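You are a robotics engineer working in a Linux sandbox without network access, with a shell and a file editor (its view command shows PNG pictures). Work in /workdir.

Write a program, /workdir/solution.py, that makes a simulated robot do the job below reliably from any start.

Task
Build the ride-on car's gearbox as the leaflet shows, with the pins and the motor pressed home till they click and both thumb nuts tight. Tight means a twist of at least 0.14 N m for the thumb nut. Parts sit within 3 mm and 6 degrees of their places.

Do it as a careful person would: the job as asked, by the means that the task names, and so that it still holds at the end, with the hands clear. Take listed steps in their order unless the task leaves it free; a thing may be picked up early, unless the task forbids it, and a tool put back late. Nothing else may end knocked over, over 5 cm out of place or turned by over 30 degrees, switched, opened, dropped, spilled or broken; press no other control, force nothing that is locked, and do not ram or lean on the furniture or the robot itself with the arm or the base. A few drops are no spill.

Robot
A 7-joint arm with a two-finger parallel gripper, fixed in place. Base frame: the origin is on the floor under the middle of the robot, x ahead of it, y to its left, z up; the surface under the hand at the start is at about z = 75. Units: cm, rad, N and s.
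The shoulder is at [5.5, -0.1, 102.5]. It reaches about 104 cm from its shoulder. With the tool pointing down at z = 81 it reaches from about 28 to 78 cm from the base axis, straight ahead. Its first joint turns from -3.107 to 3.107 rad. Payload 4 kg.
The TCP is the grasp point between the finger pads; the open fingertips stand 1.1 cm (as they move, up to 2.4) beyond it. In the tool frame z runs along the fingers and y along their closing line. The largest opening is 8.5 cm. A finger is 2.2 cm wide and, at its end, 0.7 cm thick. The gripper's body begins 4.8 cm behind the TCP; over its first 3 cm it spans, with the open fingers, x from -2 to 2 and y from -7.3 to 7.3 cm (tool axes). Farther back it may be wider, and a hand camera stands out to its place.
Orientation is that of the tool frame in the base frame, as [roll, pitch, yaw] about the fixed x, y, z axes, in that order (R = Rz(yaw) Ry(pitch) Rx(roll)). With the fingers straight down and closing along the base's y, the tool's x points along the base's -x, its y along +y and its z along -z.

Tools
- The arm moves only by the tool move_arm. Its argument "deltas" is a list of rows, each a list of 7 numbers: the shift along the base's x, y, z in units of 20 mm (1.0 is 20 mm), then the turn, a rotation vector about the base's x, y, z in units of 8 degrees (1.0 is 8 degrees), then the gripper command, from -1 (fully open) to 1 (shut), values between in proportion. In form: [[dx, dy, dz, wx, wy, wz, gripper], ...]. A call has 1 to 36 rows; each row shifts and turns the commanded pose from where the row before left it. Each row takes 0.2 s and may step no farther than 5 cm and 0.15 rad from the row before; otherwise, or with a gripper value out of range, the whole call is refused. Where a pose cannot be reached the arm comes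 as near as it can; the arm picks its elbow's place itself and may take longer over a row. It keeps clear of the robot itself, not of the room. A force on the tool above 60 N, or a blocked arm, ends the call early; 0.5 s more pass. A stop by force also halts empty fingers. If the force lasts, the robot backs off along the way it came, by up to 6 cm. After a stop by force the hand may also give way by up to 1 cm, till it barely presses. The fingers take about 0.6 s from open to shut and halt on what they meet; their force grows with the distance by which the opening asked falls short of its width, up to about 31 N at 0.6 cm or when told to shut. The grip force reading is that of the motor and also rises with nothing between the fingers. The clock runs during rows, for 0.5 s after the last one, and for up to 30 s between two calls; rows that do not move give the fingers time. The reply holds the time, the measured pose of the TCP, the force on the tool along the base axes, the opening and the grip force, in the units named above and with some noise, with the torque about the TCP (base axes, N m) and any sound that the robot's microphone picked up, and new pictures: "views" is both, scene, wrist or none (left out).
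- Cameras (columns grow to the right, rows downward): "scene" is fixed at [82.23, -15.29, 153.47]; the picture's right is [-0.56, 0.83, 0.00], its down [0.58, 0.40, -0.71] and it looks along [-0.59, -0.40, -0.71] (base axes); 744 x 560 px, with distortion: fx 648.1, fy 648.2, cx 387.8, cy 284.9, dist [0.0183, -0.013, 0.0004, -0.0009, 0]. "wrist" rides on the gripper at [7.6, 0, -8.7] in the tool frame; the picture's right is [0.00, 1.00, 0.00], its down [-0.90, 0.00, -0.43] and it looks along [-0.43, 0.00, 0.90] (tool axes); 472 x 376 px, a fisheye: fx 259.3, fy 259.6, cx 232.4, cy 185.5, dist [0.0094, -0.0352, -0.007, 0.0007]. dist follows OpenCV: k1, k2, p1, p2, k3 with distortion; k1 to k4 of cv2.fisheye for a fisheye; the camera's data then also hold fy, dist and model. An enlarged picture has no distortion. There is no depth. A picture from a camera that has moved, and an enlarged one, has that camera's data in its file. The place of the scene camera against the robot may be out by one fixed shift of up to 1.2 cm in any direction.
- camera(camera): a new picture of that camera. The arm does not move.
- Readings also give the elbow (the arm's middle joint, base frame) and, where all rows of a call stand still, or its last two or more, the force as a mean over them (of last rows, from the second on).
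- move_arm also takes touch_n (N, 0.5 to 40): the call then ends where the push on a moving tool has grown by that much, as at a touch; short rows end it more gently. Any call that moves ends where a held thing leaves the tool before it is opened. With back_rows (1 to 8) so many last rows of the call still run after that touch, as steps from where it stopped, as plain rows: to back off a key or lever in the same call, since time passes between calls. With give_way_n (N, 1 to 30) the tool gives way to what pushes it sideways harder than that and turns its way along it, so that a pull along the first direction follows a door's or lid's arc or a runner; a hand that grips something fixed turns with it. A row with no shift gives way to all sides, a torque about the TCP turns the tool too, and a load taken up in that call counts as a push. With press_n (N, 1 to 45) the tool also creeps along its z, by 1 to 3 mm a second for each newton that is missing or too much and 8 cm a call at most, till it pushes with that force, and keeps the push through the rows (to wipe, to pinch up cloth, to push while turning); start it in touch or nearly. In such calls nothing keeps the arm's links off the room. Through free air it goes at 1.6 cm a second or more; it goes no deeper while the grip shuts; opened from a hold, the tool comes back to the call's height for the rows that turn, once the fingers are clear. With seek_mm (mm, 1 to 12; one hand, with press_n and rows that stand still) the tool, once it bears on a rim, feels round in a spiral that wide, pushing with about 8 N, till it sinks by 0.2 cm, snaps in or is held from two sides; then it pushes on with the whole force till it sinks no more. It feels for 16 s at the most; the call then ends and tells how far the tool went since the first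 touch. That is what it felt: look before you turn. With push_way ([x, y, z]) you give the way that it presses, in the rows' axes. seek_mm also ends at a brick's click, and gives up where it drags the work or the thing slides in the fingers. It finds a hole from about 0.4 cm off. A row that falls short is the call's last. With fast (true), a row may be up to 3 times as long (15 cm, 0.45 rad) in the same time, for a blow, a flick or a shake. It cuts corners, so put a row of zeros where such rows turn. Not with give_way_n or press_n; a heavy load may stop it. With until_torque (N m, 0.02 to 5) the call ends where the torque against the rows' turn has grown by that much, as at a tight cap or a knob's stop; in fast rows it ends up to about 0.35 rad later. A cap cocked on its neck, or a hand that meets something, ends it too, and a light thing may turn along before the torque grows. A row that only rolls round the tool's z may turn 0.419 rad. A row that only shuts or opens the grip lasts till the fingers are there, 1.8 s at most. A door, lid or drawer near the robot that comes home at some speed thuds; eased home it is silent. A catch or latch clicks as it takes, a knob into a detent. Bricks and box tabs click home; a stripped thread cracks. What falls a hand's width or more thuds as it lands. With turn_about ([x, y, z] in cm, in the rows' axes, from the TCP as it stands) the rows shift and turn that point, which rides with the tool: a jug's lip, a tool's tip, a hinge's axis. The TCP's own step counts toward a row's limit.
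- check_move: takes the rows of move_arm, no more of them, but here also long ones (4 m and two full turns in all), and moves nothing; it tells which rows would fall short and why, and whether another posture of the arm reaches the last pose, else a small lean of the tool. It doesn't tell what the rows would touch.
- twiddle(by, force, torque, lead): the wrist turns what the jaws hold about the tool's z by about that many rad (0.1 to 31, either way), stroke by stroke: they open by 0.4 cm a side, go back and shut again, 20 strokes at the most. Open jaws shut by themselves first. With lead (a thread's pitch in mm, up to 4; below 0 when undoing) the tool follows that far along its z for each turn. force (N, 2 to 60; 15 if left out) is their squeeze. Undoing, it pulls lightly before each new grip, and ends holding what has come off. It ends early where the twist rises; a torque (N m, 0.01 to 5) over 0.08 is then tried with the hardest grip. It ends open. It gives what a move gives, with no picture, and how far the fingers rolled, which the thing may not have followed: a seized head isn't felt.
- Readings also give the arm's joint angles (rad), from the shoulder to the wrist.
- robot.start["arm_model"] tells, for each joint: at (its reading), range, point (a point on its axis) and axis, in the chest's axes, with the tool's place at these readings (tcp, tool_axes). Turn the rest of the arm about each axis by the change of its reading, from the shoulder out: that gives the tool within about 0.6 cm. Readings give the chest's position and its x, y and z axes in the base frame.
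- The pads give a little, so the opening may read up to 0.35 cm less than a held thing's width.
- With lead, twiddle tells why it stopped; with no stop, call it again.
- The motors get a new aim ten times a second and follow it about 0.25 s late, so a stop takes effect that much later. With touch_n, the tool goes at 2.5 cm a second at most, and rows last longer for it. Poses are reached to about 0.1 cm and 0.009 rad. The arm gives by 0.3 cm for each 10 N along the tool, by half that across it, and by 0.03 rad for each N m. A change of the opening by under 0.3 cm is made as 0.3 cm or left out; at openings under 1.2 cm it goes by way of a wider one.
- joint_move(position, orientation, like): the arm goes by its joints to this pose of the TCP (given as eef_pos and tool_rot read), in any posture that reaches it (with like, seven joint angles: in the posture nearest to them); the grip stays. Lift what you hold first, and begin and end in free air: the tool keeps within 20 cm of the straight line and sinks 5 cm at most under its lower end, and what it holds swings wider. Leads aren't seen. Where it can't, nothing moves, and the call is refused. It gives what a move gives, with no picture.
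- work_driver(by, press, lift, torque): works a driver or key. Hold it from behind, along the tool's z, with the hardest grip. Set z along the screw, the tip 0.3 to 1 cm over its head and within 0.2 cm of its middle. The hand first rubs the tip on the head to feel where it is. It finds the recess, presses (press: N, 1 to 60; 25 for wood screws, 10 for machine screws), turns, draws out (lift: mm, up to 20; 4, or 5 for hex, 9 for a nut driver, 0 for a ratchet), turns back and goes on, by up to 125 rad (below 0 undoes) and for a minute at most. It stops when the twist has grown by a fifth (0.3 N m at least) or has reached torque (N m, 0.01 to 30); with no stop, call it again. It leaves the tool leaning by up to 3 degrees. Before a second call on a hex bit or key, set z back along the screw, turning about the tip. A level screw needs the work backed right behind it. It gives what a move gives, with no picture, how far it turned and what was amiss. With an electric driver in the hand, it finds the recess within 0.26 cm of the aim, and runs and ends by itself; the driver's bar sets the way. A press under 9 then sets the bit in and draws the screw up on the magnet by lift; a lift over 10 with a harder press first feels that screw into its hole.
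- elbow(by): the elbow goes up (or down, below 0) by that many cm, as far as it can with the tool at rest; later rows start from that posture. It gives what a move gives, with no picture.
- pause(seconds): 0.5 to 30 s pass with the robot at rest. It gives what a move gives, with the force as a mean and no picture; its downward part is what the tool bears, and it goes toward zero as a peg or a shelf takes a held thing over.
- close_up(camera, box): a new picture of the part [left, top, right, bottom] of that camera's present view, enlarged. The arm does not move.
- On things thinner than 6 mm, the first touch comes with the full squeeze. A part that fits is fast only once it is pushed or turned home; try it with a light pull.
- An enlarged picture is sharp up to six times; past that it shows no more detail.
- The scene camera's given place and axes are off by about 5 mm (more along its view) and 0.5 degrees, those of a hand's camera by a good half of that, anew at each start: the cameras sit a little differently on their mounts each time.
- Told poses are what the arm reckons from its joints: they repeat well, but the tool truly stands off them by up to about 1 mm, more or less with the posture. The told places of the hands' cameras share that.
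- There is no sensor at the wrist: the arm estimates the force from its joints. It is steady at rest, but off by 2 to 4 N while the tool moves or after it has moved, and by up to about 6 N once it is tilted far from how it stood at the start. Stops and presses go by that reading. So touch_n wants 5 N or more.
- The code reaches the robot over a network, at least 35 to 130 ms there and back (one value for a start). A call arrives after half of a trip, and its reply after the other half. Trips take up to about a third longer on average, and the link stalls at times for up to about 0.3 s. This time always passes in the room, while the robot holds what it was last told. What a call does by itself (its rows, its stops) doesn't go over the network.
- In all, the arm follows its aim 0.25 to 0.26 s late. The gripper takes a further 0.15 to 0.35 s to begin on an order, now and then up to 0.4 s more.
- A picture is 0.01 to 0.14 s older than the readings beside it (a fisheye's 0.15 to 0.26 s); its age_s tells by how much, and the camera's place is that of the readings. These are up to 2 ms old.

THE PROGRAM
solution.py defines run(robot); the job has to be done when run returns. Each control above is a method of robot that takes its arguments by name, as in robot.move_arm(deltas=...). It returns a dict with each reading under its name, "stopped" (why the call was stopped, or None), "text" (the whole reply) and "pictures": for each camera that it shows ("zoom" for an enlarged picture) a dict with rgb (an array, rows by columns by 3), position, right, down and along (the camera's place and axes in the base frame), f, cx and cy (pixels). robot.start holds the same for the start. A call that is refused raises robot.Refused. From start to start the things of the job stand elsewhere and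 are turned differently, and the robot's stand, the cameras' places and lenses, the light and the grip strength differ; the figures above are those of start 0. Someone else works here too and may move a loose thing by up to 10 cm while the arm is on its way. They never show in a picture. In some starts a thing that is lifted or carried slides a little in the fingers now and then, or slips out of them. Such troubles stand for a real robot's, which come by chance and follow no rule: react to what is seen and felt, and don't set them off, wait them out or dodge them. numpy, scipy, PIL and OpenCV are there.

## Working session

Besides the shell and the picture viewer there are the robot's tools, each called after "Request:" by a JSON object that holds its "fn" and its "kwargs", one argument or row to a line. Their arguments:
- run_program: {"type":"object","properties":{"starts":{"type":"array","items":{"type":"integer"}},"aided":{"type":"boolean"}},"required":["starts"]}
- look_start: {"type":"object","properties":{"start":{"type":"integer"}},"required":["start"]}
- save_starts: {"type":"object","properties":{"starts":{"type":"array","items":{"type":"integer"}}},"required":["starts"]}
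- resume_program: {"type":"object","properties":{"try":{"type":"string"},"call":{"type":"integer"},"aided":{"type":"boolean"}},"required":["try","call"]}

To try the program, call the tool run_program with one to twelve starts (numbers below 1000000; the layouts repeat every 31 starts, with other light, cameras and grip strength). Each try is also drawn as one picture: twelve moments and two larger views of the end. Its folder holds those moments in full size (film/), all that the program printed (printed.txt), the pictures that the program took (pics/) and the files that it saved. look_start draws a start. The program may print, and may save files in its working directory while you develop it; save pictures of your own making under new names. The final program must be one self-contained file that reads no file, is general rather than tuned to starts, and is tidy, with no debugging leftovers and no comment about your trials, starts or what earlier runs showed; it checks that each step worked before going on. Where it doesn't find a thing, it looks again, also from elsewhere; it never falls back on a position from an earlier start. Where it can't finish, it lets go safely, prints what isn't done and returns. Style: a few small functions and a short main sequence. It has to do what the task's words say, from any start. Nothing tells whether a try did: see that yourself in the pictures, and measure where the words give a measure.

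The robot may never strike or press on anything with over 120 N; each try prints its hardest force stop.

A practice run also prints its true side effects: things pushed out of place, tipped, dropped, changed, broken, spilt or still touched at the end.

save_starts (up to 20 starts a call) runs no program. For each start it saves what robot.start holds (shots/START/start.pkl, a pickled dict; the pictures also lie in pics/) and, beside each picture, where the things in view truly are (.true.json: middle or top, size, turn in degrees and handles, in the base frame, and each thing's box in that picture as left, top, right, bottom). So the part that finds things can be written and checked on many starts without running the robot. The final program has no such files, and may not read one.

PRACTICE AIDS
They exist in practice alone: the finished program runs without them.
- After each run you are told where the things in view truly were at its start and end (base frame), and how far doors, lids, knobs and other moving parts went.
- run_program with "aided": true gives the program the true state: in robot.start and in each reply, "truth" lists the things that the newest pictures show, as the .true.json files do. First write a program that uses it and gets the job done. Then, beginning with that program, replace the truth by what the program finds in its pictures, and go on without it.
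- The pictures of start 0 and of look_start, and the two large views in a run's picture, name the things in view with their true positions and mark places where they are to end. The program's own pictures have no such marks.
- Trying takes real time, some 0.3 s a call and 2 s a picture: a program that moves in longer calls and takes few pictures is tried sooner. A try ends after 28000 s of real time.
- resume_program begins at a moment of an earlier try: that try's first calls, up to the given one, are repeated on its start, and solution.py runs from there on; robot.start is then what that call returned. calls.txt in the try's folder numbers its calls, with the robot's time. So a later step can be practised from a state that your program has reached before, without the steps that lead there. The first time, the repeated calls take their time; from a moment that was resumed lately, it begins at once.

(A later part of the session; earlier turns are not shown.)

```bash
cd /workdir; ls; ls dev; wc -l dev/src/*.py; cat dev/lg.sh
```

```text
dev
pics
runs
shots
solution.py
start0
tools_list.py
a_hold.py
b_chk.py
b_col.py
b_cov.py
b_find.py
b_gap.py
b_grasp.py
b_hold.py
b_hue.py
b_insp.py
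b_mot.py
b_pin.py
b_rec.py
b_surv.py
build.py
clean.py
e1.py
e2.py
e3.py
e4.py
e5.py
e6.py
e7.py
g_case.py
g_cover.py
g_cover2.py
g_fix.py
g_mot.py
g_parts.py
geo.py
he14.pkl
hooks.py
lg.sh
lib0.py
mont.py
off.py
src
src_019
src_025
src_027
sub.py
t_a.py
t_b.py
t_c.py
t_spot.py
v_pin.py
x_data.py
x_drop.py
x_pin.py
x_pin2.py
x_settle.py
  314 dev/src/1_models.py
  319 dev/src/2_vision.py
  217 dev/src/3_arm.py
  719 dev/src/4_job.py
 1569 total
#!/bin/bash
# lg.sh run 'regex' [from] [to] : filtered log
d=/workdir/runs/$1; [ -d "$d" ] || d=$(ls -d /workdir/runs/$1*| head -1)
sed -n "${3:-1},${4:-\$}p" $d/log.txt | grep -E "${2:-.}" | sed -E 's/^ +//; s/  +/ /g; s/, /,/g' | cut -c1-${W:-190}
```

```bash
cd /workdir; cat dev/src/4_job.py
```

```text
# ---------------------------------------------------------------- the things of the job

# A part starts to go in with its origin at the mouth, a point of the base. It is measured at
# the height hover, has caught at the depth bite, for which it may take some force, and is
# home at the depth travel.
Seat = namedtuple('Seat', 'base mouth travel bite hover force', defaults=(.3, .7, 5))
Grasp = namedtuple('Grasp', 'tool width cost')

PLAY = 1.3      # how much wider than a part the fingers open
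MISSES = [(0, 0)] * 3 + [(r * np.cos(a), r * np.sin(a)) for r, a in grid([.1, .18], 2 * circle(5))]


class Cell:
    """The arm and what is known of the things round it."""

    def __init__(self, robot):
        self.arm = Arm(robot)
        self.board, self.fittings = Body('board', BOARD), Body('fittings', FITTINGS)
        self.case, self.leaflet = Body('case', CASE), Body('leaflet', LEAFLET)
        self.pins = [Body(f'pin {n + 1}', PIN, Seat(self.case, boss, boss[2] - .3, .3, 1.3, 12))
                     for n, boss in enumerate(BOSSES)]
        gears = [Body(name, shape, Seat(pin, (0, 0, 5.2), 5.5 - boss[2]))
                 for (name, shape), pin, boss in zip(GEARS.items(), self.pins, BOSSES)]
        self.cover = Body('cover', COVER, Seat(self.case, (0, 0, 3.68), 1.55, .4))
        nuts = [Body(f'thumb nut {n + 1}', NUT, Seat(self.case, (*stud, 7.1), 1.2, .45))
                for n, stud in enumerate(STUDS)]
        motor = Body('motor', MOTOR, Seat(self.cover, (*MOTOR_AXIS, 3.77), 1.85, 1.0, 1.4))
        self.parts = [*self.pins, *gears, self.cover, *nuts, motor]
        self.to_do, self.first_views = list(self.parts), []
        self.misses, self.luck = 0, np.random.default_rng(0)

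    @property
    def world(self):
        return [body for body in (self.board, self.fittings, self.case, self.leaflet, *self.parts)
                if body.pose is not None]

    @property
    def housing(self):
        return [self.case] if self.cover in self.to_do else [self.case, self.cover]

    def obstacles(self, *but):
        return [body for body in self.world if not body.held and body not in but]

    def go(self, target):
        self.arm.travel(target, self.obstacles())


def mouth_of(part):
    return point(part.seat.base.pose, part.seat.mouth)


def depth_of(part, tool):
    return mouth_of(part)[2] - part.where(tool)[2, 3]


def home_of(cell, part):
    return pose(mouth_of(part) - part.seat.travel * Z - cell.case.pose[:3, 3]) @ cell.case.pose


def engaged(part):
    """Whether a part that is not held stands in its seat, if not yet home."""
    return (norm((part.pose[:3, 3] - mouth_of(part))[:2]) < .3 and tilt(part.pose) < .1
            and part.seat.bite - .15 < depth_of(part, None) < part.seat.travel + .4)


def at_home(part):
    return engaged(part) and depth_of(part, None) > part.seat.travel - .22


# ---------------------------------------------------------------- finding things

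def viewpoints(target, distance, twists, leans):
    """Tool poses from which the wrist camera sees a point, clear above the fingers."""
    twist, lean = grid(twists, leans).T
    turns = about(Z, heading_of(target - SHOULDER)) @ about(Y, -lean) @ about(Z, twist) @ DOWN
    return pose(target - point(turns, LENS + distance * np.array([-.2, 0, .98]))) @ turns


def look(cell, target, distance, half, sides=(0,), twists=np.arange(-2, 2.1, .5), slant=0):
    """Wrist pictures of a point, taken about from above and from places side by side."""
    tools = viewpoints(target, distance, twists, np.arange(-.6, 1, .1))
    stations = tools[:, None] @ pose(np.multiply.outer(sides, Y))
    rays = tools[:, :3, :3] @ [-.2, 0, .98]
    outward = np.arcsin(rays[:, :2] @ (target - SHOULDER)[:2] / norm((target - SHOULDER)[:2]))
    gaps = clearance(cell.arm.outline(), stations, cell.obstacles())
    cost = (strain(stations) + crowding(gaps, 1)).max(1) + 4 * (outward - slant) ** 2 + .1 * abs(
        np.array([posture(tool)[6] for tool in tools]))
    if not np.isfinite(cost.min()):
        raise Setback('there is no place to look from')
    views = []
    for station in stations[cost.argmin()]:
        cell.go(station)
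        views += cell.arm.zoom('wrist', target, half)
    return views


def search_case(case, views, spot):
    """Searches pictures for the case near a spot, and once more round the best place."""
    for reach in (5, 2.5):
        score = search(views, case, [], resting(CASE, about(Z, circle(90)), spot, 0), reach, spread=LEVEL)
        spot = case.centre
    return score


def spot_case(cell):
    """Finds the case roughly in the scene camera's picture."""
    arm, case = cell.arm, cell.case
    view, = arm.zoom('scene', point(arm.eye('scene', None), 100 * Z), 200)
    results = [(0, None)]
    for _, spot in colour_spots(view, CASE, pose(BOARD_Z * Z), ((-40, 80), (-80, 80))):
        if 28 < norm((spot - SHOULDER)[:2]) < 72:
            results.append((search_case(case, [view], spot), case.pose))
    score, case.pose = max(results, key=lambda result: result[0])
    return score > FOUND / 2


def measure_case(cell):
    """Measures the case, and with it the wrist camera's error, from four sides."""
    case, camera, centre = cell.case, cell.arm.cameras['wrist'], cell.case.centre - 2 * Z
    views = look(cell, centre, 30, 13, twists=[0])
    if search_case(case, views, centre) < FOUND:
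        return False
    centre, rough, results = case.centre - 2 * Z, case.pose, []
    for twist, distance, slant in ((-1.6, 22, 0), (1.6, 22, 0), (0, 22, -.35)):
        views += look(cell, centre, distance, 10.5, twists=[twist], slant=slant)
    for depth in (-.8, -.4, 0, .4, .8):
        case.pose, camera.pose = rough, pose(depth * Z)
        fit(views, {case: LEVEL, camera: (.3, .3, .3, .01, .01, .01)}, [case], jump=1.2)
        results.append((agreement(views, case, [case]), case.pose, camera.pose))
    score, case.pose, camera.pose = max(results, key=lambda result: result[0])
    return score > SURE


def find_case(cell):
    """Finds the case; where the arm may hide it, swings the arm aside and looks again."""
    arm, start = cell.arm, posture(cell.arm.tool)
    arm.call('elbow', by=30)
    for turn in (.7, -.7, 0):
        if spot_case(cell) and measure_case(cell):
            cell.board.pose = cell.fittings.pose = cell.case.pose
            return
        cell.case.pose, arm.cameras['wrist'].pose = None, pose()
        heading = heading_of(start[:3] - SHOULDER) + turn
        cell.go(about(Z, heading) @ pose((38, 0, 108)) @ DOWN)
    raise Impasse('the case was not found')


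def overview(cell):
    """Wrist pictures that cover the board and its surroundings."""
    cell.arm.opening = 8.5
    stations = apply(cell.board.pose, grid([-33, -11, 11, 33], [2], [0]))
    return [view for station in stations for view in look(cell, station, 42, 25)]


def measure_bench(cell, views):
    """Measures the board, its colour, the scene camera's error and the leaflet."""
    arm, board = cell.arm, cell.board
    fit(views, {board: (.3, .3, .01, .001, .001, .02)}, cell.world, reaches=(.5, .3, .2))
    cell.fittings.pose = board.pose
    scene = arm.zoom('scene', board.pose[:3, 3], 45)
    wood = apply(board.pose, grid(np.arange(-30, 30), np.arange(-12, 12), [0]))
    for group in (views, scene):
        colours = [sample(view.log, view.project(wood)[0][None])[0, view.covers(view.project(wood)[0])]
                   for view in group]
        group[0].camera.wood = np.median(chroma(np.concatenate(colours)), 0)
    fit(scene + arm.zoom('scene', cell.case.centre, 11),
        {cell.case: STILL, scene[0].camera: (.8, .8, .8, .01, .01, .01)}, cell.world, jump=2.5)
    guess = board.pose @ pose((16, 17.5, -BOARD_THICKNESS), (1.067, 0, 0))
    cell.leaflet.pose = guess
    search(scene + views, cell.leaflet, cell.world, guess[None], 14, spread=(3, 3, .3, .05, .02, .05))


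def ways_to_rest(cell, part, spot, reach):
    """Sets of guesses at a part's pose near a spot, each after its bonus and with its reach, rise and spread."""
    shape, pin = part.shape, part.shape is PIN
    sockets = [cell.board.pose @ pose([(*hole, 0)]) for hole in RACK if pin]
    sockets += [raised(home_of(cell, part), np.arange(0, part.seat.travel, .15))] if part is cell.to_do[0] else []
    for guesses in sockets:
        if norm(guesses[0, :2, 3] - spot[:2]) < reach:
            yield .2, guesses, .24, 0, UPRIGHT
    for level in (0, CASE_FLOOR, -BOARD_THICKNESS, RACK_TOP) if pin else ():
        yield -.2, resting(shape, attitudes([90], 144)[:72], spot, level), reach, 0, LEVEL
        yield -.2, resting(shape, attitudes([0], 1), spot, level), reach, 0, UPRIGHT
    skin = np.concatenate([apply(body.pose, body.shape.skin) for body in cell.obstacles(part, cell.leaflet)])
    top = skin[norm((skin - spot)[:, :2], axis=1) < reach + shape.radius, 2].max(initial=BOARD_Z) - BOARD_Z
    turns = attitudes(np.arange(7, 85, 7), 48) if pin else attitudes(np.linspace(0, 180, 15), 24)
    for level in np.arange(-.6, min(top, 2 if pin else 6) + .5, 2):
        guesses = resting(shape, turns if shape.symmetric else about(Z, circle(60)), spot, level)
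        yield -.4 if pin else -.06 * (level + .6), guesses, reach, 1, LOOSE


def examine(cell, part, views, spot, reaches):
    """Searches pictures for a part near a spot, on the bench or on top of other things."""
    for reach in reaches:
        results = []
        for bonus, *way in ways_to_rest(cell, part, spot, reach):
            score = search(views, part, cell.world, *way, lambda: doubt(cell, part, views))
            results.append((score + bonus, part.pose))
            if score + bonus > SURE:
                break
        score, part.pose = max(results, key=lambda result: result[0])
        spot = part.centre
    return score


def reconsider(cell, part, views, score):
    """Tries small leans of a part's pose and of that pose turned over; keeps what agrees best."""
    prism = max(part.shape.prisms, key=lambda prism: prism.radius)
    middle, found = pose((prism.low + prism.high) / 2 * Z), part.pose
    leans, results = pose(turn=grid(*[np.linspace(-.3, .3, 7)] * 2, [0])), [(score, found)]
    for turn in (pose(), DOWN)[:1 + part.shape.symmetric]:
        guesses = found @ middle @ turn @ leans @ inv(middle)
        score = search(views, part, cell.world, guesses, 1, 1, doubt=lambda: doubt(cell, part, views))
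        results.append((score + .09 * (part.pose[2, 2] < 0), part.pose))    # an underside has fewer lines
    score, part.pose = max(results, key=lambda result: result[0])
    return score


def astray(cell, spot):
    """How far a spot is from the board and the strip of table round it."""
    return max(0, *abs(point(inv(cell.board.pose), spot)[:2] - (0, 1.5)) - (37, 17))


def room_round(cell, part, *but):
    """The gap between a part and the nearest other thing."""
    skin = apply(part.pose, part.shape.skin)
    return min(body.distance(skin).min() for body in cell.obstacles(part, *but))


def doubt(cell, part, views):
    """How much it speaks against a pose that it lacks colour, floats, lies in another thing or is a like part's."""
    taken = any(body.shape is part.shape and norm(body.centre - part.centre) < 1 for body in cell.obstacles(part))
    if taken or part.shape.colour and hue(views, part) < .12:
        return 9
    return .3 * max(0, abs(room_round(cell, part)) / (.15 if part.shape is PIN else .5) - 1)


def leads(cell, views, part):
    """The spots that have a part's colour, each after its strength, the strongest first."""
    known, found = cell.obstacles(part, cell.board) if part.shape.colour else [], []
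    blobs = [blob for view in views
             for blob in colour_spots(view, part.shape, cell.board.pose, ((-50, 50), (-26, 28)), known)]
    for strength, spot in sorted(blobs, key=lambda blob: .03 * astray(cell, blob[1]) - blob[0]):
        if astray(cell, spot) < 10 and all(norm(spot - other) > max(2, part.shape.radius) for _, other in found):
            found.append((strength, spot))
    return found[:9]


def facing(views, spot):
    """The one or two views that show a spot best."""
    near = sorted(views, key=lambda view: norm(view.project(spot)[0] - view.size / 2))
    return near[:1 + near[1].covers(near[1].project(spot)[0][0], 30)]


def survey(cell, views, part):
    """The rough poses in which pictures from afar may show a part, the likeliest first."""
    found, part.pose = [(FOUND, None)], None
    reaches = [4.5, 2] if part.shape is MOTOR else [2 + part.shape.radius / 3]
    for strength, spot in leads(cell, views, part):
        if max(score for score, _ in found) > SURE + 2 * strength:
            break
        score = examine(cell, part, facing(views, spot), spot, reaches)
        found.append((score + 2 * strength - .1 * astray(cell, part.centre), part.pose))
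    return [place for _, place in sorted(found, key=lambda result: -result[0])]


def inspect(cell, part, bar=PLAIN):
    """Measures a part from close by, twice if in doubt; tells whether it is still about where it was."""
    spot, size, coloured = part.centre, part.shape.radius, bool(part.shape.colour)
    views = [view for sides, slant in (((0,), .65), ((-10, 10), .25))
             for view in look(cell, spot, 21 + size / 2, size + 2.5, sides, slant=slant)]
    score = examine(cell, part, views, spot, [2])
    if coloured and score > 0 and (score < SURE or part.shape is COVER):
        score = reconsider(cell, part, views, score)
    if score < bar:
        return coloured and bar > FOUND and score > FAINT and inspect(cell, part, FOUND)
    fit(views, {part: (.3, .3, .3, .1, .1, .1)}, cell.world, reaches=FINE[1:])
    if tilt(part.pose) < .2:
        straighten(views, part, cell.world)
    return True


def whereabouts(cell, part):
    """Rough poses for a part: where it was last, where a new overview hints at it, then tile by tile."""
    last = cell.case.centre if part.pose is None else part.centre
    yield part.pose
    if part.shape is PIN:
        yield cell.board.pose @ pose((*RACK[cell.pins.index(part)], 0))
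    views = overview(cell)
    views = views if part.shape.colour else list(map(Change, views, cell.first_views))
    yield from survey(cell, views, part)[:4]
    tiles = apply(cell.board.pose, grid(np.arange(-36, 37, 9), np.arange(-12, 16, 9), [0]))
    for close in (False, True):
        for tile in sorted(tiles, key=lambda tile: norm(tile - last)):
            part.pose = None
            shown = look(cell, tile, 30, 11, sides=(-8, 8), slant=.1) if close else facing(views, tile)
            if examine(cell, part, shown, tile, [6.4, 2]) > (FOUND if close else PLAIN):
                yield part.pose


def find(cell, part):
    """Looks for a part till a close inspection bears it out; tells whether one did."""
    for part.pose in whereabouts(cell, part):
        if part.pose is not None and inspect(cell, part):
            return True
    part.pose = None
    return False


# ---------------------------------------------------------------- choosing grasps
< truncated lines 311-381 >
...sp.cost)
    return best


# ---------------------------------------------------------------- handling

def pick(cell, part):
    """Takes a part, after a last look at whether it is still there."""
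    arm, ends, options = cell.arm, [part.pose], []
    if part.shape is PIN and tilt(part.pose) > .8:
        ends.append(part.pose @ pose(2 * PIN.centre) @ DOWN)
    for part.pose in ends:
        options.append((choose_grasp(cell, part), part.pose))
    grasp, part.pose = min(options, key=lambda option: option[0].cost)
    if grasp.tool is None:
        raise Setback('the hand cannot get at it')
    arm.opening = min(grasp.width + PLAY, 8.5)
    cell.go(part.pose @ grasp.tool @ pose(-4 * Z))
    views = arm.zoom('wrist', part.centre, part.shape.radius + 1)
    fit(views, {part: (.15, .15, .04, .01, .01, .01)}, cell.world)
    if agreement(views, part, cell.world) < FAINT:
        raise Setback('it is no longer there')
    target = part.pose @ grasp.tool
    arm.glide(target, step=.45, touch_n=7)
    if norm(arm.tool[:3, 3] - target[:3, 3]) > .3:
        raise Setback('the fingers met something')
    arm.grip(0)
    if not .88 * grasp.width - .2 < arm.width < grasp.width + .3:
        raise Setback('the fingers missed it')
    slip = (inv(arm.tool) @ target)[:3, 3] * [1, 0, 1]
    part.pose, part.held, arm.load = pose(slip) @ inv(grasp.tool), True, part
    arm.glide(raised(arm.aim, 3))


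def release(arm, rise):
    """Opens the fingers a little and draws the hand back."""
    arm.glide(raised(arm.aim, arm.lag), hold=0)
    if arm.load:
        arm.let_go()
    arm.grip(arm.width + .8)
    arm.glide(arm.aim @ pose(-rise * Z))


def free_spot(cell, part):
    """A place on the board with room round it, at an easy reach."""
    spots = apply(cell.board.pose, grid(np.arange(-27, 28, 1.5), np.arange(-7, 10, 1.5), [.5]))
    room = np.min([body.distance(spots) for body in cell.obstacles(part, cell.board)], 0)
    reach = norm((spots - SHOULDER)[:, :2], axis=1)
    return spots[np.argmax(np.minimum(room, part.shape.radius + 4) - .1 * abs(reach - 55))] - .5 * Z


def set_down(cell, part):
    """Puts a held part on a free spot, as nearly upright as the hand can lean; a pin as nearly flat."""
    arm, spot = cell.arm, free_spot(cell, part)
    heading, lean = grid(circle(18), np.linspace(-1.1, 1.1, 37)).T
    turns = about(Z, heading) @ DOWN @ about(Y, lean)
    places = spot - point(turns @ part.pose, part.shape.centre)
    places[:, 2] = spot[2] - apply(turns @ part.pose, part.shape.hull)[..., 2].min(1)
    tools, hand = pose(places) @ turns, hand_shape(round(min(arm.width + .8, 8.5), 1)).skin
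    gaps = np.minimum(clearance(np.r_[hand, arm.outline()], tools, cell.obstacles(cell.board)),
                      clearance(hand[hand[:, 2] < -1.5], tools, [cell.board]) - .3)
    askew = abs(tilt(tools @ part.pose) - np.pi / 2 * (part.shape is PIN))
    cost = strain(raised(tools, [[0], [6]])).max(0) + crowding(gaps) + 6 * askew
    if not np.isfinite(cost.min()):
        raise Setback('there is no room to set it down')
    cell.go(raised(tools[cost.argmin()], 1.5))
    arm.glide(raised(arm.aim, -1.6), step=.25, touch_n=5)
    release(arm, 4)


def seating_pose(cell, part, turn, depth, offset=(0, 0)):
    """The tool pose that has a held part at some depth in its seat."""
    place = cell.case.pose @ turn
    place[:3, 3] = mouth_of(part) + [*offset, -depth]
    return place @ inv(part.pose)


def sight_seat(cell, part, turn):
    """Carries a held part to where the wrist camera sees its seat past it, and measures the seat."""
    arm, mouth = cell.arm, mouth_of(part)
    tool = seating_pose(cell, part, turn, mouth[2] - SAFE_Z)
    marks = mouth + (.4 + part.shape.radius / 3) * about(Z, circle(8))[:, :3, 0]
    hand = hand_shape(round(arm.width, 1))
    for back, way in grid([0, 2, 3.5, 5, 7, 10, 13], np.radians([180, 90, -90])):
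        heading = heading_of(tool[:3, 0]) + way
        station = pose(back * np.array([np.cos(heading), np.sin(heading), 0])) @ tool
        seen = visible(marks, point(station, LENS), [(hand, station), (part.shape, station @ part.pose)])
        if seen.all() and np.isfinite(strain(station)):
            break
    cell.go(station)
    views = arm.zoom('wrist', mouth, part.shape.radius + 1.5)
    fit(views, {part.seat.base: surroundings(cell, part)[part.seat.base]}, cell.world)
    measure_hold(cell, part)
    return views


def follow_slide(cell, part, views, drops, shifts=(0,), pivots=(0,)):
    """Finds by which of these a part has slid between the pads: down, along the tool's x and round its y."""
    tool, moves = cell.arm.tool, grid(drops, shifts, pivots)
    place, pads = part.where(tool), tool @ pose((fingertip(cell.arm.width) - .5) * Z)
    places = raised(pads @ pose(moves[:, 1:2] * X, moves[:, 2:] * Y) @ inv(pads) @ place, -moves[:, 0])
    patches = [Patch(view, part.shape, point(place, part.shape.centre), 1.5, cell.obstacles()) for view in views]
    scores = [np.mean([patch.score(place) for patch in patches]) for place in places]
    part.pose = inv(part.frame(tool)) @ places[np.argmax(scores - .4 * np.minimum(norm(moves, axis=1), .3))]


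def measure_hold(cell, part):
    """Measures how a part sits in the fingers."""
    views = cell.arm.zoom('wrist', point(part.where(cell.arm.tool), part.shape.centre), part.shape.radius + 1.2)
    fit(views, {part: np.multiply(IN_HAND, (.01, 1, .01, 1, .01, 1))}, cell.world, reaches=FINE[:2])
    follow_slide(cell, part, views, np.arange(-.14, 1.5, .07))
    fit(views, {part: IN_HAND}, cell.world, reaches=FINE)
    if part.shape.colour and agreement(views, part, cell.world) < .45:
        follow_slide(cell, part, views, np.arange(-2, 7) * .17, np.arange(-9, 10) * .15, np.arange(-2, 3) * .2)
        fit(views, {part: IN_HAND}, cell.world)


def scene_view(cell, target, half):
    """The scene camera's picture round a point of the gearbox, unless the arm hides the gearbox."""
    views, camera = cell.arm.zoom('scene', target, half), cell.arm.cameras['scene']
    before = camera.pose
    fit(views, {**dict.fromkeys(cell.housing, STILL), camera: SCENE_SHIFT}, cell.world)
    if views and agreement(views, cell.housing[-1], cell.world) > .1:
        return views
    camera.pose = before
    return []


def surroundings(cell, part):
    """The spreads of all that a part at its seat is measured against."""
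    return {part.seat.base: STANDING, **dict.fromkeys(cell.housing, FIXED), cell.arm.cameras['scene']: SCENE_SHIFT}


def measure_gap(cell, part, seat_views):
    """Measures a held part against its seat just below it, with both cameras."""
    arm, spreads = cell.arm, {part: IN_HAND, **surroundings(cell, part)}
    centre, size = point(part.where(arm.tool), part.shape.centre), part.shape.radius + 1.2
    views = arm.zoom('wrist', centre, size) + scene_view(cell, centre - Z, size + 1.5)
    fit(seat_views + views, spreads, cell.world, reaches=FINE[:2])
    follow_slide(cell, part, views, np.arange(-1.4, part.seat.hover, .07))
    fit(seat_views + views, spreads, cell.world, reaches=FINE)


def dragging(cell, part):
    """Whether the case has come up with a part that was drawn back from its seat."""
    case, mouth = cell.case, mouth_of(part)
    views, resting = cell.arm.zoom('wrist', mouth, 7) + cell.arm.zoom('scene', mouth, 7), case.pose
    fit(views, {case: (.2, .2, .3, .05, .05, .02)}, cell.world, reaches=(.5, .4, .25, .15, .1))
    rise, case.pose = point(case.pose @ inv(resting), mouth)[2] - mouth[2], resting
    return rise > .25


def push(arm, distance, force):
    """Lowers the tool in steps till it has gone that far, bears that force or something clicks."""
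    floor = arm.tool[2, 3] - distance
    while arm.tool[2, 3] > floor and arm.bearing < force and not arm.clicked:
        step = np.clip(min(arm.tool[2, 3] - floor, (force - arm.bearing) * GIVE) + .03, .1, .6)
        arm.follow(raised(arm.aim, -step * np.array([.4, .8, 1])), hold=0)


def lower(arm, part, depth, force):
    """Pushes a held part toward a depth in its seat, and tells how deep it got."""
    push(arm, depth - depth_of(part, arm.tool), force)
    return depth_of(part, arm.tool)


def enter(cell, part, turn):
    """Brings a held part into the mouth of its seat, measuring anew after each miss."""
    arm, seat = cell.arm, part.seat
    for miss, offset in enumerate(MISSES):
        if miss % 2 == 0:
            seat_views = sight_seat(cell, part, turn)
        cell.go(seating_pose(cell, part, turn, -seat.hover))
        measure_gap(cell, part, seat_views)
        arm.settle(seating_pose(cell, part, turn, -seat.hover, offset), part.pose[:3, 3])
        depth = lower(arm, part, seat.bite, seat.force)
        if depth >= seat.bite or arm.clicked:
            return
        if depth < -.15:
            part.pose = inv(arm.tool) @ raised(part.where(arm.tool), max(depth, -.5))
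        arm.glide(raised(arm.aim, arm.lag + .55), step=.3)
        if dragging(cell, part):
            arm.glide(raised(arm.aim, -.55), step=.3)
            return
    raise Setback('it does not go in')


def slide_home(arm, part, depth):
    """Lowers a held part to a depth; where teeth stand on teeth, lifts it clear and turns it a little."""
    arm.glide(raised(arm.aim, min(0, depth_of(part, arm.aim) - depth + 1)), step=.3, touch_n=6)
    for turn in np.radians([8, 8, 8, -32, -8, -8, 28, -8, 16, -24]):
        if lower(arm, part, depth + .05, 6) > depth - .2 or part.shape in (COVER, NUT):
            return
        arm.glide(raised(arm.aim, arm.lag + .15), hold=0)
        axis = pose(part.where(arm.aim)[:3, 3])
        arm.glide(axis @ about(Z, turn) @ inv(axis) @ arm.aim, hold=0)
    raise Setback('its teeth do not mesh')


def check(cell, part):
    """Makes sure that a part that was just let go is in its seat: by its click, or else by pictures."""
    if cell.arm.clicked:
        part.pose = home_of(cell, part)
        return
    size, spreads = part.shape.radius + 1.5, {part: (.15, .15, .3, .02, .02, .02), **surroundings(cell, part)}
    views = cell.arm.zoom('wrist', part.centre, size) + scene_view(cell, part.centre, size + 1.5)
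    fit(views, spreads, cell.world)
    follow_slide(cell, part, views, np.arange(-1.4, .7, .07))
    fit(views, spreads, cell.world, reaches=FINE)
    if agreement(views, part, cell.world) < FAINT or not engaged(part):
        raise Setback('it does not stand in its seat')


def insert(cell, part, turn):
    arm, seat = cell.arm, part.seat
    enter(cell, part, turn)
    if part.shape is not PIN:
        slide_home(arm, part, seat.travel - (.55 if part.shape is NUT else .15 if part.shape is MOTOR else 0))
    if part.shape in (PIN, MOTOR):
        lower(arm, part, seat.travel + .3, 18)
    release(arm, 4.5)
    part.pose = raised(home_of(cell, part), max(0, seat.travel - depth_of(part, None)))
    check(cell, part)


def stand_over(cell, part, height, opening):
    """Brings the fingertips straight down over a part's axis, to some height above its foot."""
    arm = cell.arm
    tools = pose(point(part.pose, height * Z) + fingertip(opening) * Z) @ about(Z, circle(24)) @ DOWN
    gaps = clearance(hand_shape(opening).skin, tools, cell.obstacles(part))
    twists = np.array([posture(tool)[6] for tool in tools])
    target = tools[np.argmin(strain(tools) - 3 * np.minimum(gaps, 1) + abs(twists))]
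    arm.opening = opening
    cell.go(raised(target, 2.5))
    arm.settle(raised(target, 1), (0, 0, 0))
    arm.glide(raised(arm.aim, -1), step=.25, touch_n=7)


def press_home(cell, part):
    """Presses a part that has not yet clicked with the shut fingertips."""
    arm = cell.arm
    left = part.seat.travel - depth_of(part, None)
    stand_over(cell, part, part.shape.hull[:, 2].max() + .3, 0)
    push(arm, left + .9, 28)
    arm.glide(raised(arm.tool, 4))
    check(cell, part)
    if not arm.clicked:
        raise Setback('it has not clicked')


def tighten(cell, nut):
    """Runs a thumb nut down its stud till the twist reaches 0.2 N m."""
    arm = cell.arm
    nut.pose[:3, 3] = mouth_of(nut) - nut.seat.travel * Z
    for _ in range(4):
        stand_over(cell, nut, .95, 3.2)
        stopped = arm.call('twiddle', by=31, force=15, torque=.2, lead=.8)
        arm.opening = max(arm.width, 3.2)
        arm.glide(raised(arm.aim, 3.5))
        if stopped:
            break
    check(cell, nut)
    if 'torque asked for' not in stopped:
        raise Setback('it is not tight')


def attempt(cell, part):
    """One go at a part; tells whether it is home."""
    hemmed_in = False
    if not part.held:
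        if not find(cell, part):
            raise Impasse(f'the {part.name} was not found')
        hemmed_in = part.shape is PIN and tilt(part.pose) > .2 and room_round(cell, part, cell.board) < .5
        if not (at_home(part) or engaged(part) and part.shape in (PIN, NUT)):
            pick(cell, part)
    if part.held:
        cost, turn = best_seating(cell, part, part.pose, cell.arm.width)
        if hemmed_in or not np.isfinite(cost):
            set_down(cell, part)
            return False
        cell.arm.clicked = False
        insert(cell, part, turn)
    if part.shape is NUT:
        tighten(cell, part)
    elif part.shape in (PIN, MOTOR) and not cell.arm.clicked:
        press_home(cell, part)
    return at_home(part)


def clear_hand(cell, keep=False):
    """Draws the hand up, after setting down what it holds unless that is to be kept."""
    arm = cell.arm
    for last_try in (False, False, True):
        try:
            if last_try or not arm.load:
                release(arm, 0)
            elif not keep:
                set_down(cell, arm.load)
            arm.glide(raised(arm.aim, max(0, SAFE_Z + (6 if keep else 16) - arm.aim[2, 3])), step=2)
            return
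        except Setback as setback:
            print(f'clearing the hand: {setback}')


def install(cell, part):
    cell.arm.clicked = False
    for cell.misses in range(10):
        try:
            if attempt(cell, part):
                return
        except Setback as setback:
            print(f'{part.name}: {setback}')
        clear_hand(cell, keep=cell.misses % 2 == 0)
    raise Impasse(f'the {part.name} is not in place')


def prepare(cell):
    find_case(cell)
    views = cell.first_views = overview(cell)
    measure_bench(cell, views)
    for pin, hole in zip(cell.pins, RACK):
        pin.pose = cell.board.pose @ pose((*hole, 0))
    for part in cell.parts[len(cell.pins):]:
        part.pose = survey(cell, views, part)[0]
    for part in cell.parts:
        if part.pose is None or part.shape is MOTOR:
            find(cell, part)


def run(robot):
    cell = Cell(robot)
    try:
        prepare(cell)
        while cell.to_do:
            install(cell, cell.to_do[0])
            cell.to_do.pop(0)
    except (Impasse, Setback, robot.Refused) as trouble:
        print(f'Stopped: {trouble}. Not done:', ', '.join(part.name for part in cell.to_do))
    clear_hand(cell)
```

```bash
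cd /workdir; sed -n 308,385p dev/src/4_job.py; cat dev/src/3_arm.py
```

```text
# ---------------------------------------------------------------- choosing grasps

def pad_fit(handle, leans):
    """Shifts of the pads against a handle's middle, and for each lean how poorly they hold it."""
    across, depth = grid(np.arange(-.8, .81, .2), np.arange(-.4, 1.6, .05)).T
    length = handle.high - handle.low
    line = np.linspace(-length / 2, length / 2, 40)[:, None, None]
    x, z = line * np.sin(leans)[:, None] - across, -line * np.cos(leans)[:, None] - depth
    held = np.mean((abs(x) < 1.08) & (z < 0) & (z > -3.7), 0)
    cost = 3 * (1 - held) + .6 * abs(across) + .5 * abs(depth - length / 2)
    return np.c_[across, 0 * across, depth - fingertip(handle.width)], np.where(held * length > .22, cost, np.inf)


def grasps(cell, part):
    """The grasps, as tool poses in the part's frame, that the arm can make where it lies."""
    leans, found, skin = np.radians(np.arange(-174, 181, 6)), [], apply(part.pose, part.shape.skin)
    neighbours = [body for body in cell.obstacles(part, cell.board) if body.distance(skin).min() < 1]
    for handle in part.shape.handles:
        shifts, pad_cost = pad_fit(handle, leans)
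        half, tip = (handle.width + PLAY) / 2, fingertip(handle.width)
        fingers = grid([-1.1, 0, 1.1], [-half - .7, -half, half, half + .7], tip - np.arange(0, 2.1, .5))
        tips = grid([-1.1, 1.1], [-half - .7, 0, half + .7], [tip])
        middle = handle.frame @ pose((handle.low + handle.high) / 2 * Z)
        frames = middle @ about(Z, handle.headings)[:, None] @ DOWN @ about(Y, leans)
        gaps = part.shape.distance(apply(frames[0, :, None] @ pose(shifts), fingers)).min(-1)
        pad_cost[gaps < .13] = np.inf
        slant = np.pi - tilt(part.pose @ frames)
        nearest = part.pose @ frames @ pose(shifts[pad_cost.argmin(1)])
        usable = (slant < 1.1) & np.isfinite(strain(nearest) + pad_cost.min(1))
        for heading, lean in zip(*np.nonzero(usable)):
            tools = frames[heading, lean] @ pose(shifts)
            cost = pad_cost[lean] + crowding(clearance(tips, part.pose @ tools, neighbours))
            cost[clearance(tips, part.pose @ tools, [cell.board]) < .02] = np.inf
            found.append(Grasp(tools[cost.argmin()], handle.width, cost.min() + handle.cost
                               + 2.5 * abs(leans[lean]) + .6 * slant[heading, lean] ** 2))
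    return [grasp for grasp in found if np.isfinite(grasp.cost)]


def approach_cost(cell, part, grasp):
    """What it costs to come in to a grasp and to lift the part from there."""
    hand, tool = hand_shape(round(min(grasp.width + PLAY, 8.5), 1)).skin, part.pose @ grasp.tool
    tools = np.r_[tool @ pose(np.outer([0, -2, -4], Z)), [raised(tool, 3)]]
    gaps = clearance(hand, tools, cell.obstacles(part, cell.board))
    body = clearance(hand[hand[:, 2] < -1.5], tools[:1], [part, cell.board])
    return (strain(tools) + crowding(np.minimum(gaps, body - .3))).max()


def best_seating(cell, part, held, width):
    """The cost and the turn about the upright of the best way to bring a held part home."""
    turns = about(Z, circle(24) if part.shape.symmetric else circle(1))
    tools, hand = home_of(cell, part) @ turns @ inv(held), hand_shape(round(min(width + .8, 8.5), 1)).skin
    gaps = np.minimum(*clearance(hand, raised(tools, [[0], [2]]), cell.obstacles(part)))
    scene = cell.arm.eye('scene', None)[:3, 3] - mouth_of(part)
    facing = np.cos(heading_of(tools[:, :3, 0]) - heading_of(scene))
    cost = strain(raised(tools, [[0], [8]])).max(0) + crowding(gaps) + .8 * np.maximum(facing + .4, 0)
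    return cost.min(), turns[cost.argmin()]


def choose_grasp(cell, part):
    """The best grasp from which the part can go in, else the best to set it down anew with."""
    best, seatings = Grasp(None, 0, np.inf), {}
    for grasp in sorted(grasps(cell, part), key=lambda grasp: grasp.cost):
        held = inv(grasp.tool)
        kind = tuple(held[:3, 2 * part.shape.symmetric:].round(2).flat)
        if grasp.cost > best.cost:
            break
        if kind not in seatings:
            seatings[kind] = min(best_seating(cell, part, held, grasp.width)[0], 6)
        cost = grasp.cost + seatings[kind] + cell.luck.random() * cell.misses / 3
        if cost < best.cost:
            grasp = grasp._replace(cost=cost + approach_cost(cell, part, grasp))
            best = min(best, grasp, key=lambda grasp: grasp.cost)
    return best


# ---------------------------------------------------------------- handling
# ---------------------------------------------------------------- the arm

SHOULDER = np.array([6, 0, 102.5])
UPPER_ARM, FOREARM, HAND = 42.08, 31.44, 30.95
LENS = np.array([7.63, 0, -8.68])
LENS_POSE = pose(LENS) @ about(Y, -.4448) @ about(Z, np.pi / 2)
SAFE_Z = BOARD_Z + 8.4      # above the studs and all that stands on the board
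GIVE = .06                  # cm for each N with which the tool bears down
ROOM = 3.0                  # a gap this wide counts as free


def wrist_of(tools):
    return point(tools, (0, 0, -HAND)) - SHOULDER


def heading_of(vectors):
    return np.arctan2(vectors[..., 1], vectors[..., 0])


def strain(tools):
    """How awkward tool poses are for the arm with its elbow up; infinite out of reach."""
    wrist = wrist_of(tools)
    span = norm(wrist, axis=-1)
    cosine = (span ** 2 + FOREARM ** 2 - UPPER_ARM ** 2) / (2 * span * FOREARM)
    slope = np.arccos(wrist[..., 2] / span) + np.arccos(np.clip(cosine, -1, 1))
    hand = inv(about(Z, heading_of(wrist)) @ about(Y, slope)) @ tools
    roll = np.arctan(hand[..., 1, 2] / (hand[..., 0, 2] + 1e-9))
    hand = about(Z, -roll) @ hand
    bend = np.arctan2(hand[..., 0, 2], hand[..., 2, 2])
    twist = heading_of(-(about(Y, -bend) @ hand)[..., 0])
    reached = ((span > 26.3) & (span < 71.7) & (abs(bend) < 1.9) & (abs(twist) < 2.7)
               & (norm((tools[..., :3, 3] - SHOULDER)[..., :2], axis=-1) > 20))
    cost = .05 * twist ** 4 / 4 + .4 * roll ** 2 + 2 * np.maximum(.35 - bend, 0) + .2 * np.maximum(span - 68, 0)
    return np.where(reached, cost, np.inf)


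def posture(tool):
    """A tool pose as position, lean, and twist against the arm's heading."""
    lean = swing(-Z, tool[:3, 2])
    twist = heading_of((pose(turn=-lean) @ tool)[:, 0]) - heading_of(wrist_of(tool))
    return np.r_[tool[:3, 3], lean, (twist + np.pi) % (2 * np.pi) - np.pi]


def tools_at(postures):
    """The tool poses of postures, drawn in or pushed out to where the arm reaches."""
    tools = pose(postures[:, :3], postures[:, 3:6]) @ DOWN
    wrist = wrist_of(tools)
    flat, rise = norm(wrist[:, :2], axis=1), wrist[:, 2]
    wanted = np.clip(flat, np.sqrt(np.maximum(26 ** 2 - rise ** 2, 225)), np.sqrt(72 ** 2 - rise ** 2))
    tools[:, :2, 3] += wrist[:, :2] * (wanted / flat - 1)[:, None]
    return tools @ about(Z, -heading_of(wrist) - postures[:, 6])


def eased(change, step):
    """Fractions of a move that starts and ends gently, in rows of about step at the most."""
    rows = int(1.5 * max(norm(change[:3]) / step, norm(change[3:]) / .13)) + 1
    return (1 - np.cos(np.linspace(0, np.pi, rows + 1)[1:, None])) / 2


def leg(start, end):
    return start + eased(end - start, 3.5) * (end - start)


def clearance(points, tools, bodies):
    """For each tool pose, the least gap between points that ride with it and the bodies."""
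    cloud = apply(tools, points)
    gaps = np.full(cloud.shape[:-1], ROOM)
    for body in bodies:
        near = norm(cloud - body.centre, axis=-1) < body.shape.radius + ROOM
        gaps[near] = np.minimum(gaps[near], body.distance(cloud[near]))
    return gaps.min(-1)


def crowding(gaps, least=.1):
    return np.where(gaps > least, .3 / np.maximum(gaps, least) - .3 / ROOM, np.inf)


class Arm:
    """The robot, with the pose that it was last told, what it holds and its cameras."""

    def __init__(self, robot):
        self.robot, self.lenses = robot, robot.start['pictures']
        self.cameras = {'wrist': Camera(), 'scene': Camera()}
        self.load, self.opening, self.clicked = None, 8.5, False
        self.read(robot.start)
        self.aim = self.tool

    def read(self, reply):
        self.reply, self.width = reply, reply['grip_width']
        self.tool = pose(reply['eef_pos'], Rotation.from_euler('xyz', reply['tool_rot']).as_rotvec())
        self.clicked |= 'snap' in reply['text']

    @property
    def lag(self):
        """How far the tool stands above where it was told to go."""
        return self.tool[2, 3] - self.aim[2, 3]

    @property
    def bearing(self):
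        """The force with which the tool bears down, by how much the arm gives."""
        return self.lag / GIVE

    def call(self, control, **arguments):
        """Uses a control that moves the arm by itself; tells why it stopped."""
        self.read(getattr(self.robot, control)(**arguments))
        self.aim = self.tool
        return self.reply['stopped'] or ''

    def follow(self, path, hold=1, **options):
        """Goes through tool poses; tells whether a touch ended the move early."""
        steps, last = [], self.aim
        for target in list(path) + [path[-1]] * hold:
            change, last = difference(last, target), target
            count = int(max(norm(change[:3]) / 4.8, norm(change[3:]) / .145)) + 1
            steps += [change / count] * count
        for first in range(0, len(steps), 36):
            rows = [[*(step[:3] / 2), *np.degrees(step[3:] / 8), 1 - self.opening / 4.25]
                    for step in steps[first:first + 36]]
            self.read(self.robot.move_arm(deltas=np.array(rows).tolist(), **options))
            if self.reply['stopped']:
                break
        stopped = self.reply['stopped'] or ''
        self.aim = self.tool if stopped else last
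        if self.load and (self.width < .2 or 'left the tool' in stopped):
            self.let_go(fall=self.load.where(self.tool)[2, 3] - BOARD_Z)
            raise Setback('it slipped out of the fingers')
        if stopped and 'as much as was ask' not in stopped:
            raise Setback(stopped)
        return bool(stopped)

    def glide(self, target, step=1.0, **options):
        """Goes straight to a pose."""
        change = difference(self.aim, target)
        return self.follow([nudged(self.aim, part * change) for part in eased(change, step)], **options)

    def grip(self, opening):
        self.opening = min(opening, 8.5)
        self.follow([self.aim], hold=2)

    def let_go(self, fall=0):
        self.load.pose, self.load.held, self.load = raised(self.load.where(self.tool), -fall), False, None

    def outline(self):
        """Points on the hand and on what it holds, in the tool frame."""
        points = hand_shape(round(min(max(self.width, self.opening), 8.5), 1)).skin
        return np.r_[points, apply(self.load.pose, self.load.shape.skin)] if self.load else points

    def travel(self, target, obstacles):
        """Goes to a pose: straight if it is close by, else up, over the things on the board and down."""
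        if norm(difference(self.aim, target) * [1, 1, 0, 8, 8, 8]) < 1:
            self.glide(target)
        else:
            if self.reply['joint angles'][5] < 0:
                self.unwind()
            self.follow([*self.route(target, obstacles), target])
        miss = norm(difference(self.tool, target) * np.repeat([1, 15], 3))
        if miss > .17:
            self.aim = self.tool
            if miss > 1.2:
                raise Setback('the arm did not get there')
            self.glide(target)

    def route(self, target, obstacles):
        start, end, points = posture(self.aim), posture(target), self.outline()
        start[6] += 2 * np.pi * round((self.reply['joint angles'][6] - start[6]) / (2 * np.pi))
        routes = []
        for extra, power in ((0, 1), (0, 3), (0, .4), (8, 1), (8, 3), (8, .4), (18, 1)):
            parts = np.r_[[[0]], eased(end - start, 3.5)]
            over = start + (end - start) * parts ** np.repeat([1, power], [3, 4])
            lowest = apply(tools_at(over), points)[..., 2].min(1)
            over[:, 2] += np.maximum(SAFE_Z + extra - lowest, 0)
            routes.append((clearance(points, tools_at(over), obstacles).min(), over))
            if routes[-1][0] > 1:
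                break
        over = max(routes, key=lambda route: route[0])[1]
        return tools_at(np.r_[leg(start, over[0]), over[1:], leg(over[-1], end)])

    def unwind(self):
        """Takes the usual posture high over the bench, to undo a wrist that is bent backward."""
        heading = float(heading_of(self.tool[:3, 3] - SHOULDER))
        self.glide(raised(self.aim, 110 - self.aim[2, 3]), step=3)
        self.aim = self.tool
        with suppress(self.robot.Refused):
            self.call('joint_move', position=(SHOULDER + point(about(Z, heading), (42, 0, 8))).tolist(),
                      orientation=[np.pi, 0, heading], like=[heading, .3, 0, 1.4, 0, 1.4, 0])

    def settle(self, target, local):
        """Goes to a pose, and repeats small moves till a point of the tool frame is right over its place."""
        wanted = point(target, local)
        for attempt in range(6):
            self.glide(target, step=.4, hold=0)
            miss = (wanted - point(self.tool, local)) * [1, 1, 0]
            if norm(miss) < .03 + .005 * attempt:
                break
            target = pose(.7 * miss) @ target
        self.aim = raised(self.aim, self.lag)

    def eye(self, name, tool):
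        """The true pose of a camera."""
        lens = self.lenses[name]
        axes = Rotation.from_matrix(np.c_[lens['right'], lens['down'], lens['along']]).as_rotvec()
        return (tool @ LENS_POSE if name == 'wrist' else pose(lens['position'], axes)) @ self.cameras[name].pose

    def zoom(self, name, target, half):
        """An enlarged picture round a point, in a list that is empty if the camera does not cover it."""
        lens, local = self.lenses[name], point(inv(self.eye(name, self.tool)), target)
        off_axis = np.arctan2(norm(local[:2]), local[2])
        spread = off_axis if name == 'wrist' else np.tan(min(off_axis, 1.5))
        pixel = [lens['cx'], lens['cy']] + lens['f'] * spread * local[:2] / (norm(local[:2]) + 1e-9)
        size, half = lens['rgb'].shape[1::-1], max(20, lens['f'] * np.arctan(half / norm(local)))
        low, high = np.clip(pixel - half, 0, size), np.clip(pixel + half, 0, size)
        if (high - low).min() < 25:
            return []
        picture = self.robot.close_up(camera=name, box=np.r_[low, high].astype(int).tolist())['pictures']['zoom']
        return [View(picture, self.cameras[name], self.tool, self.width)]
```

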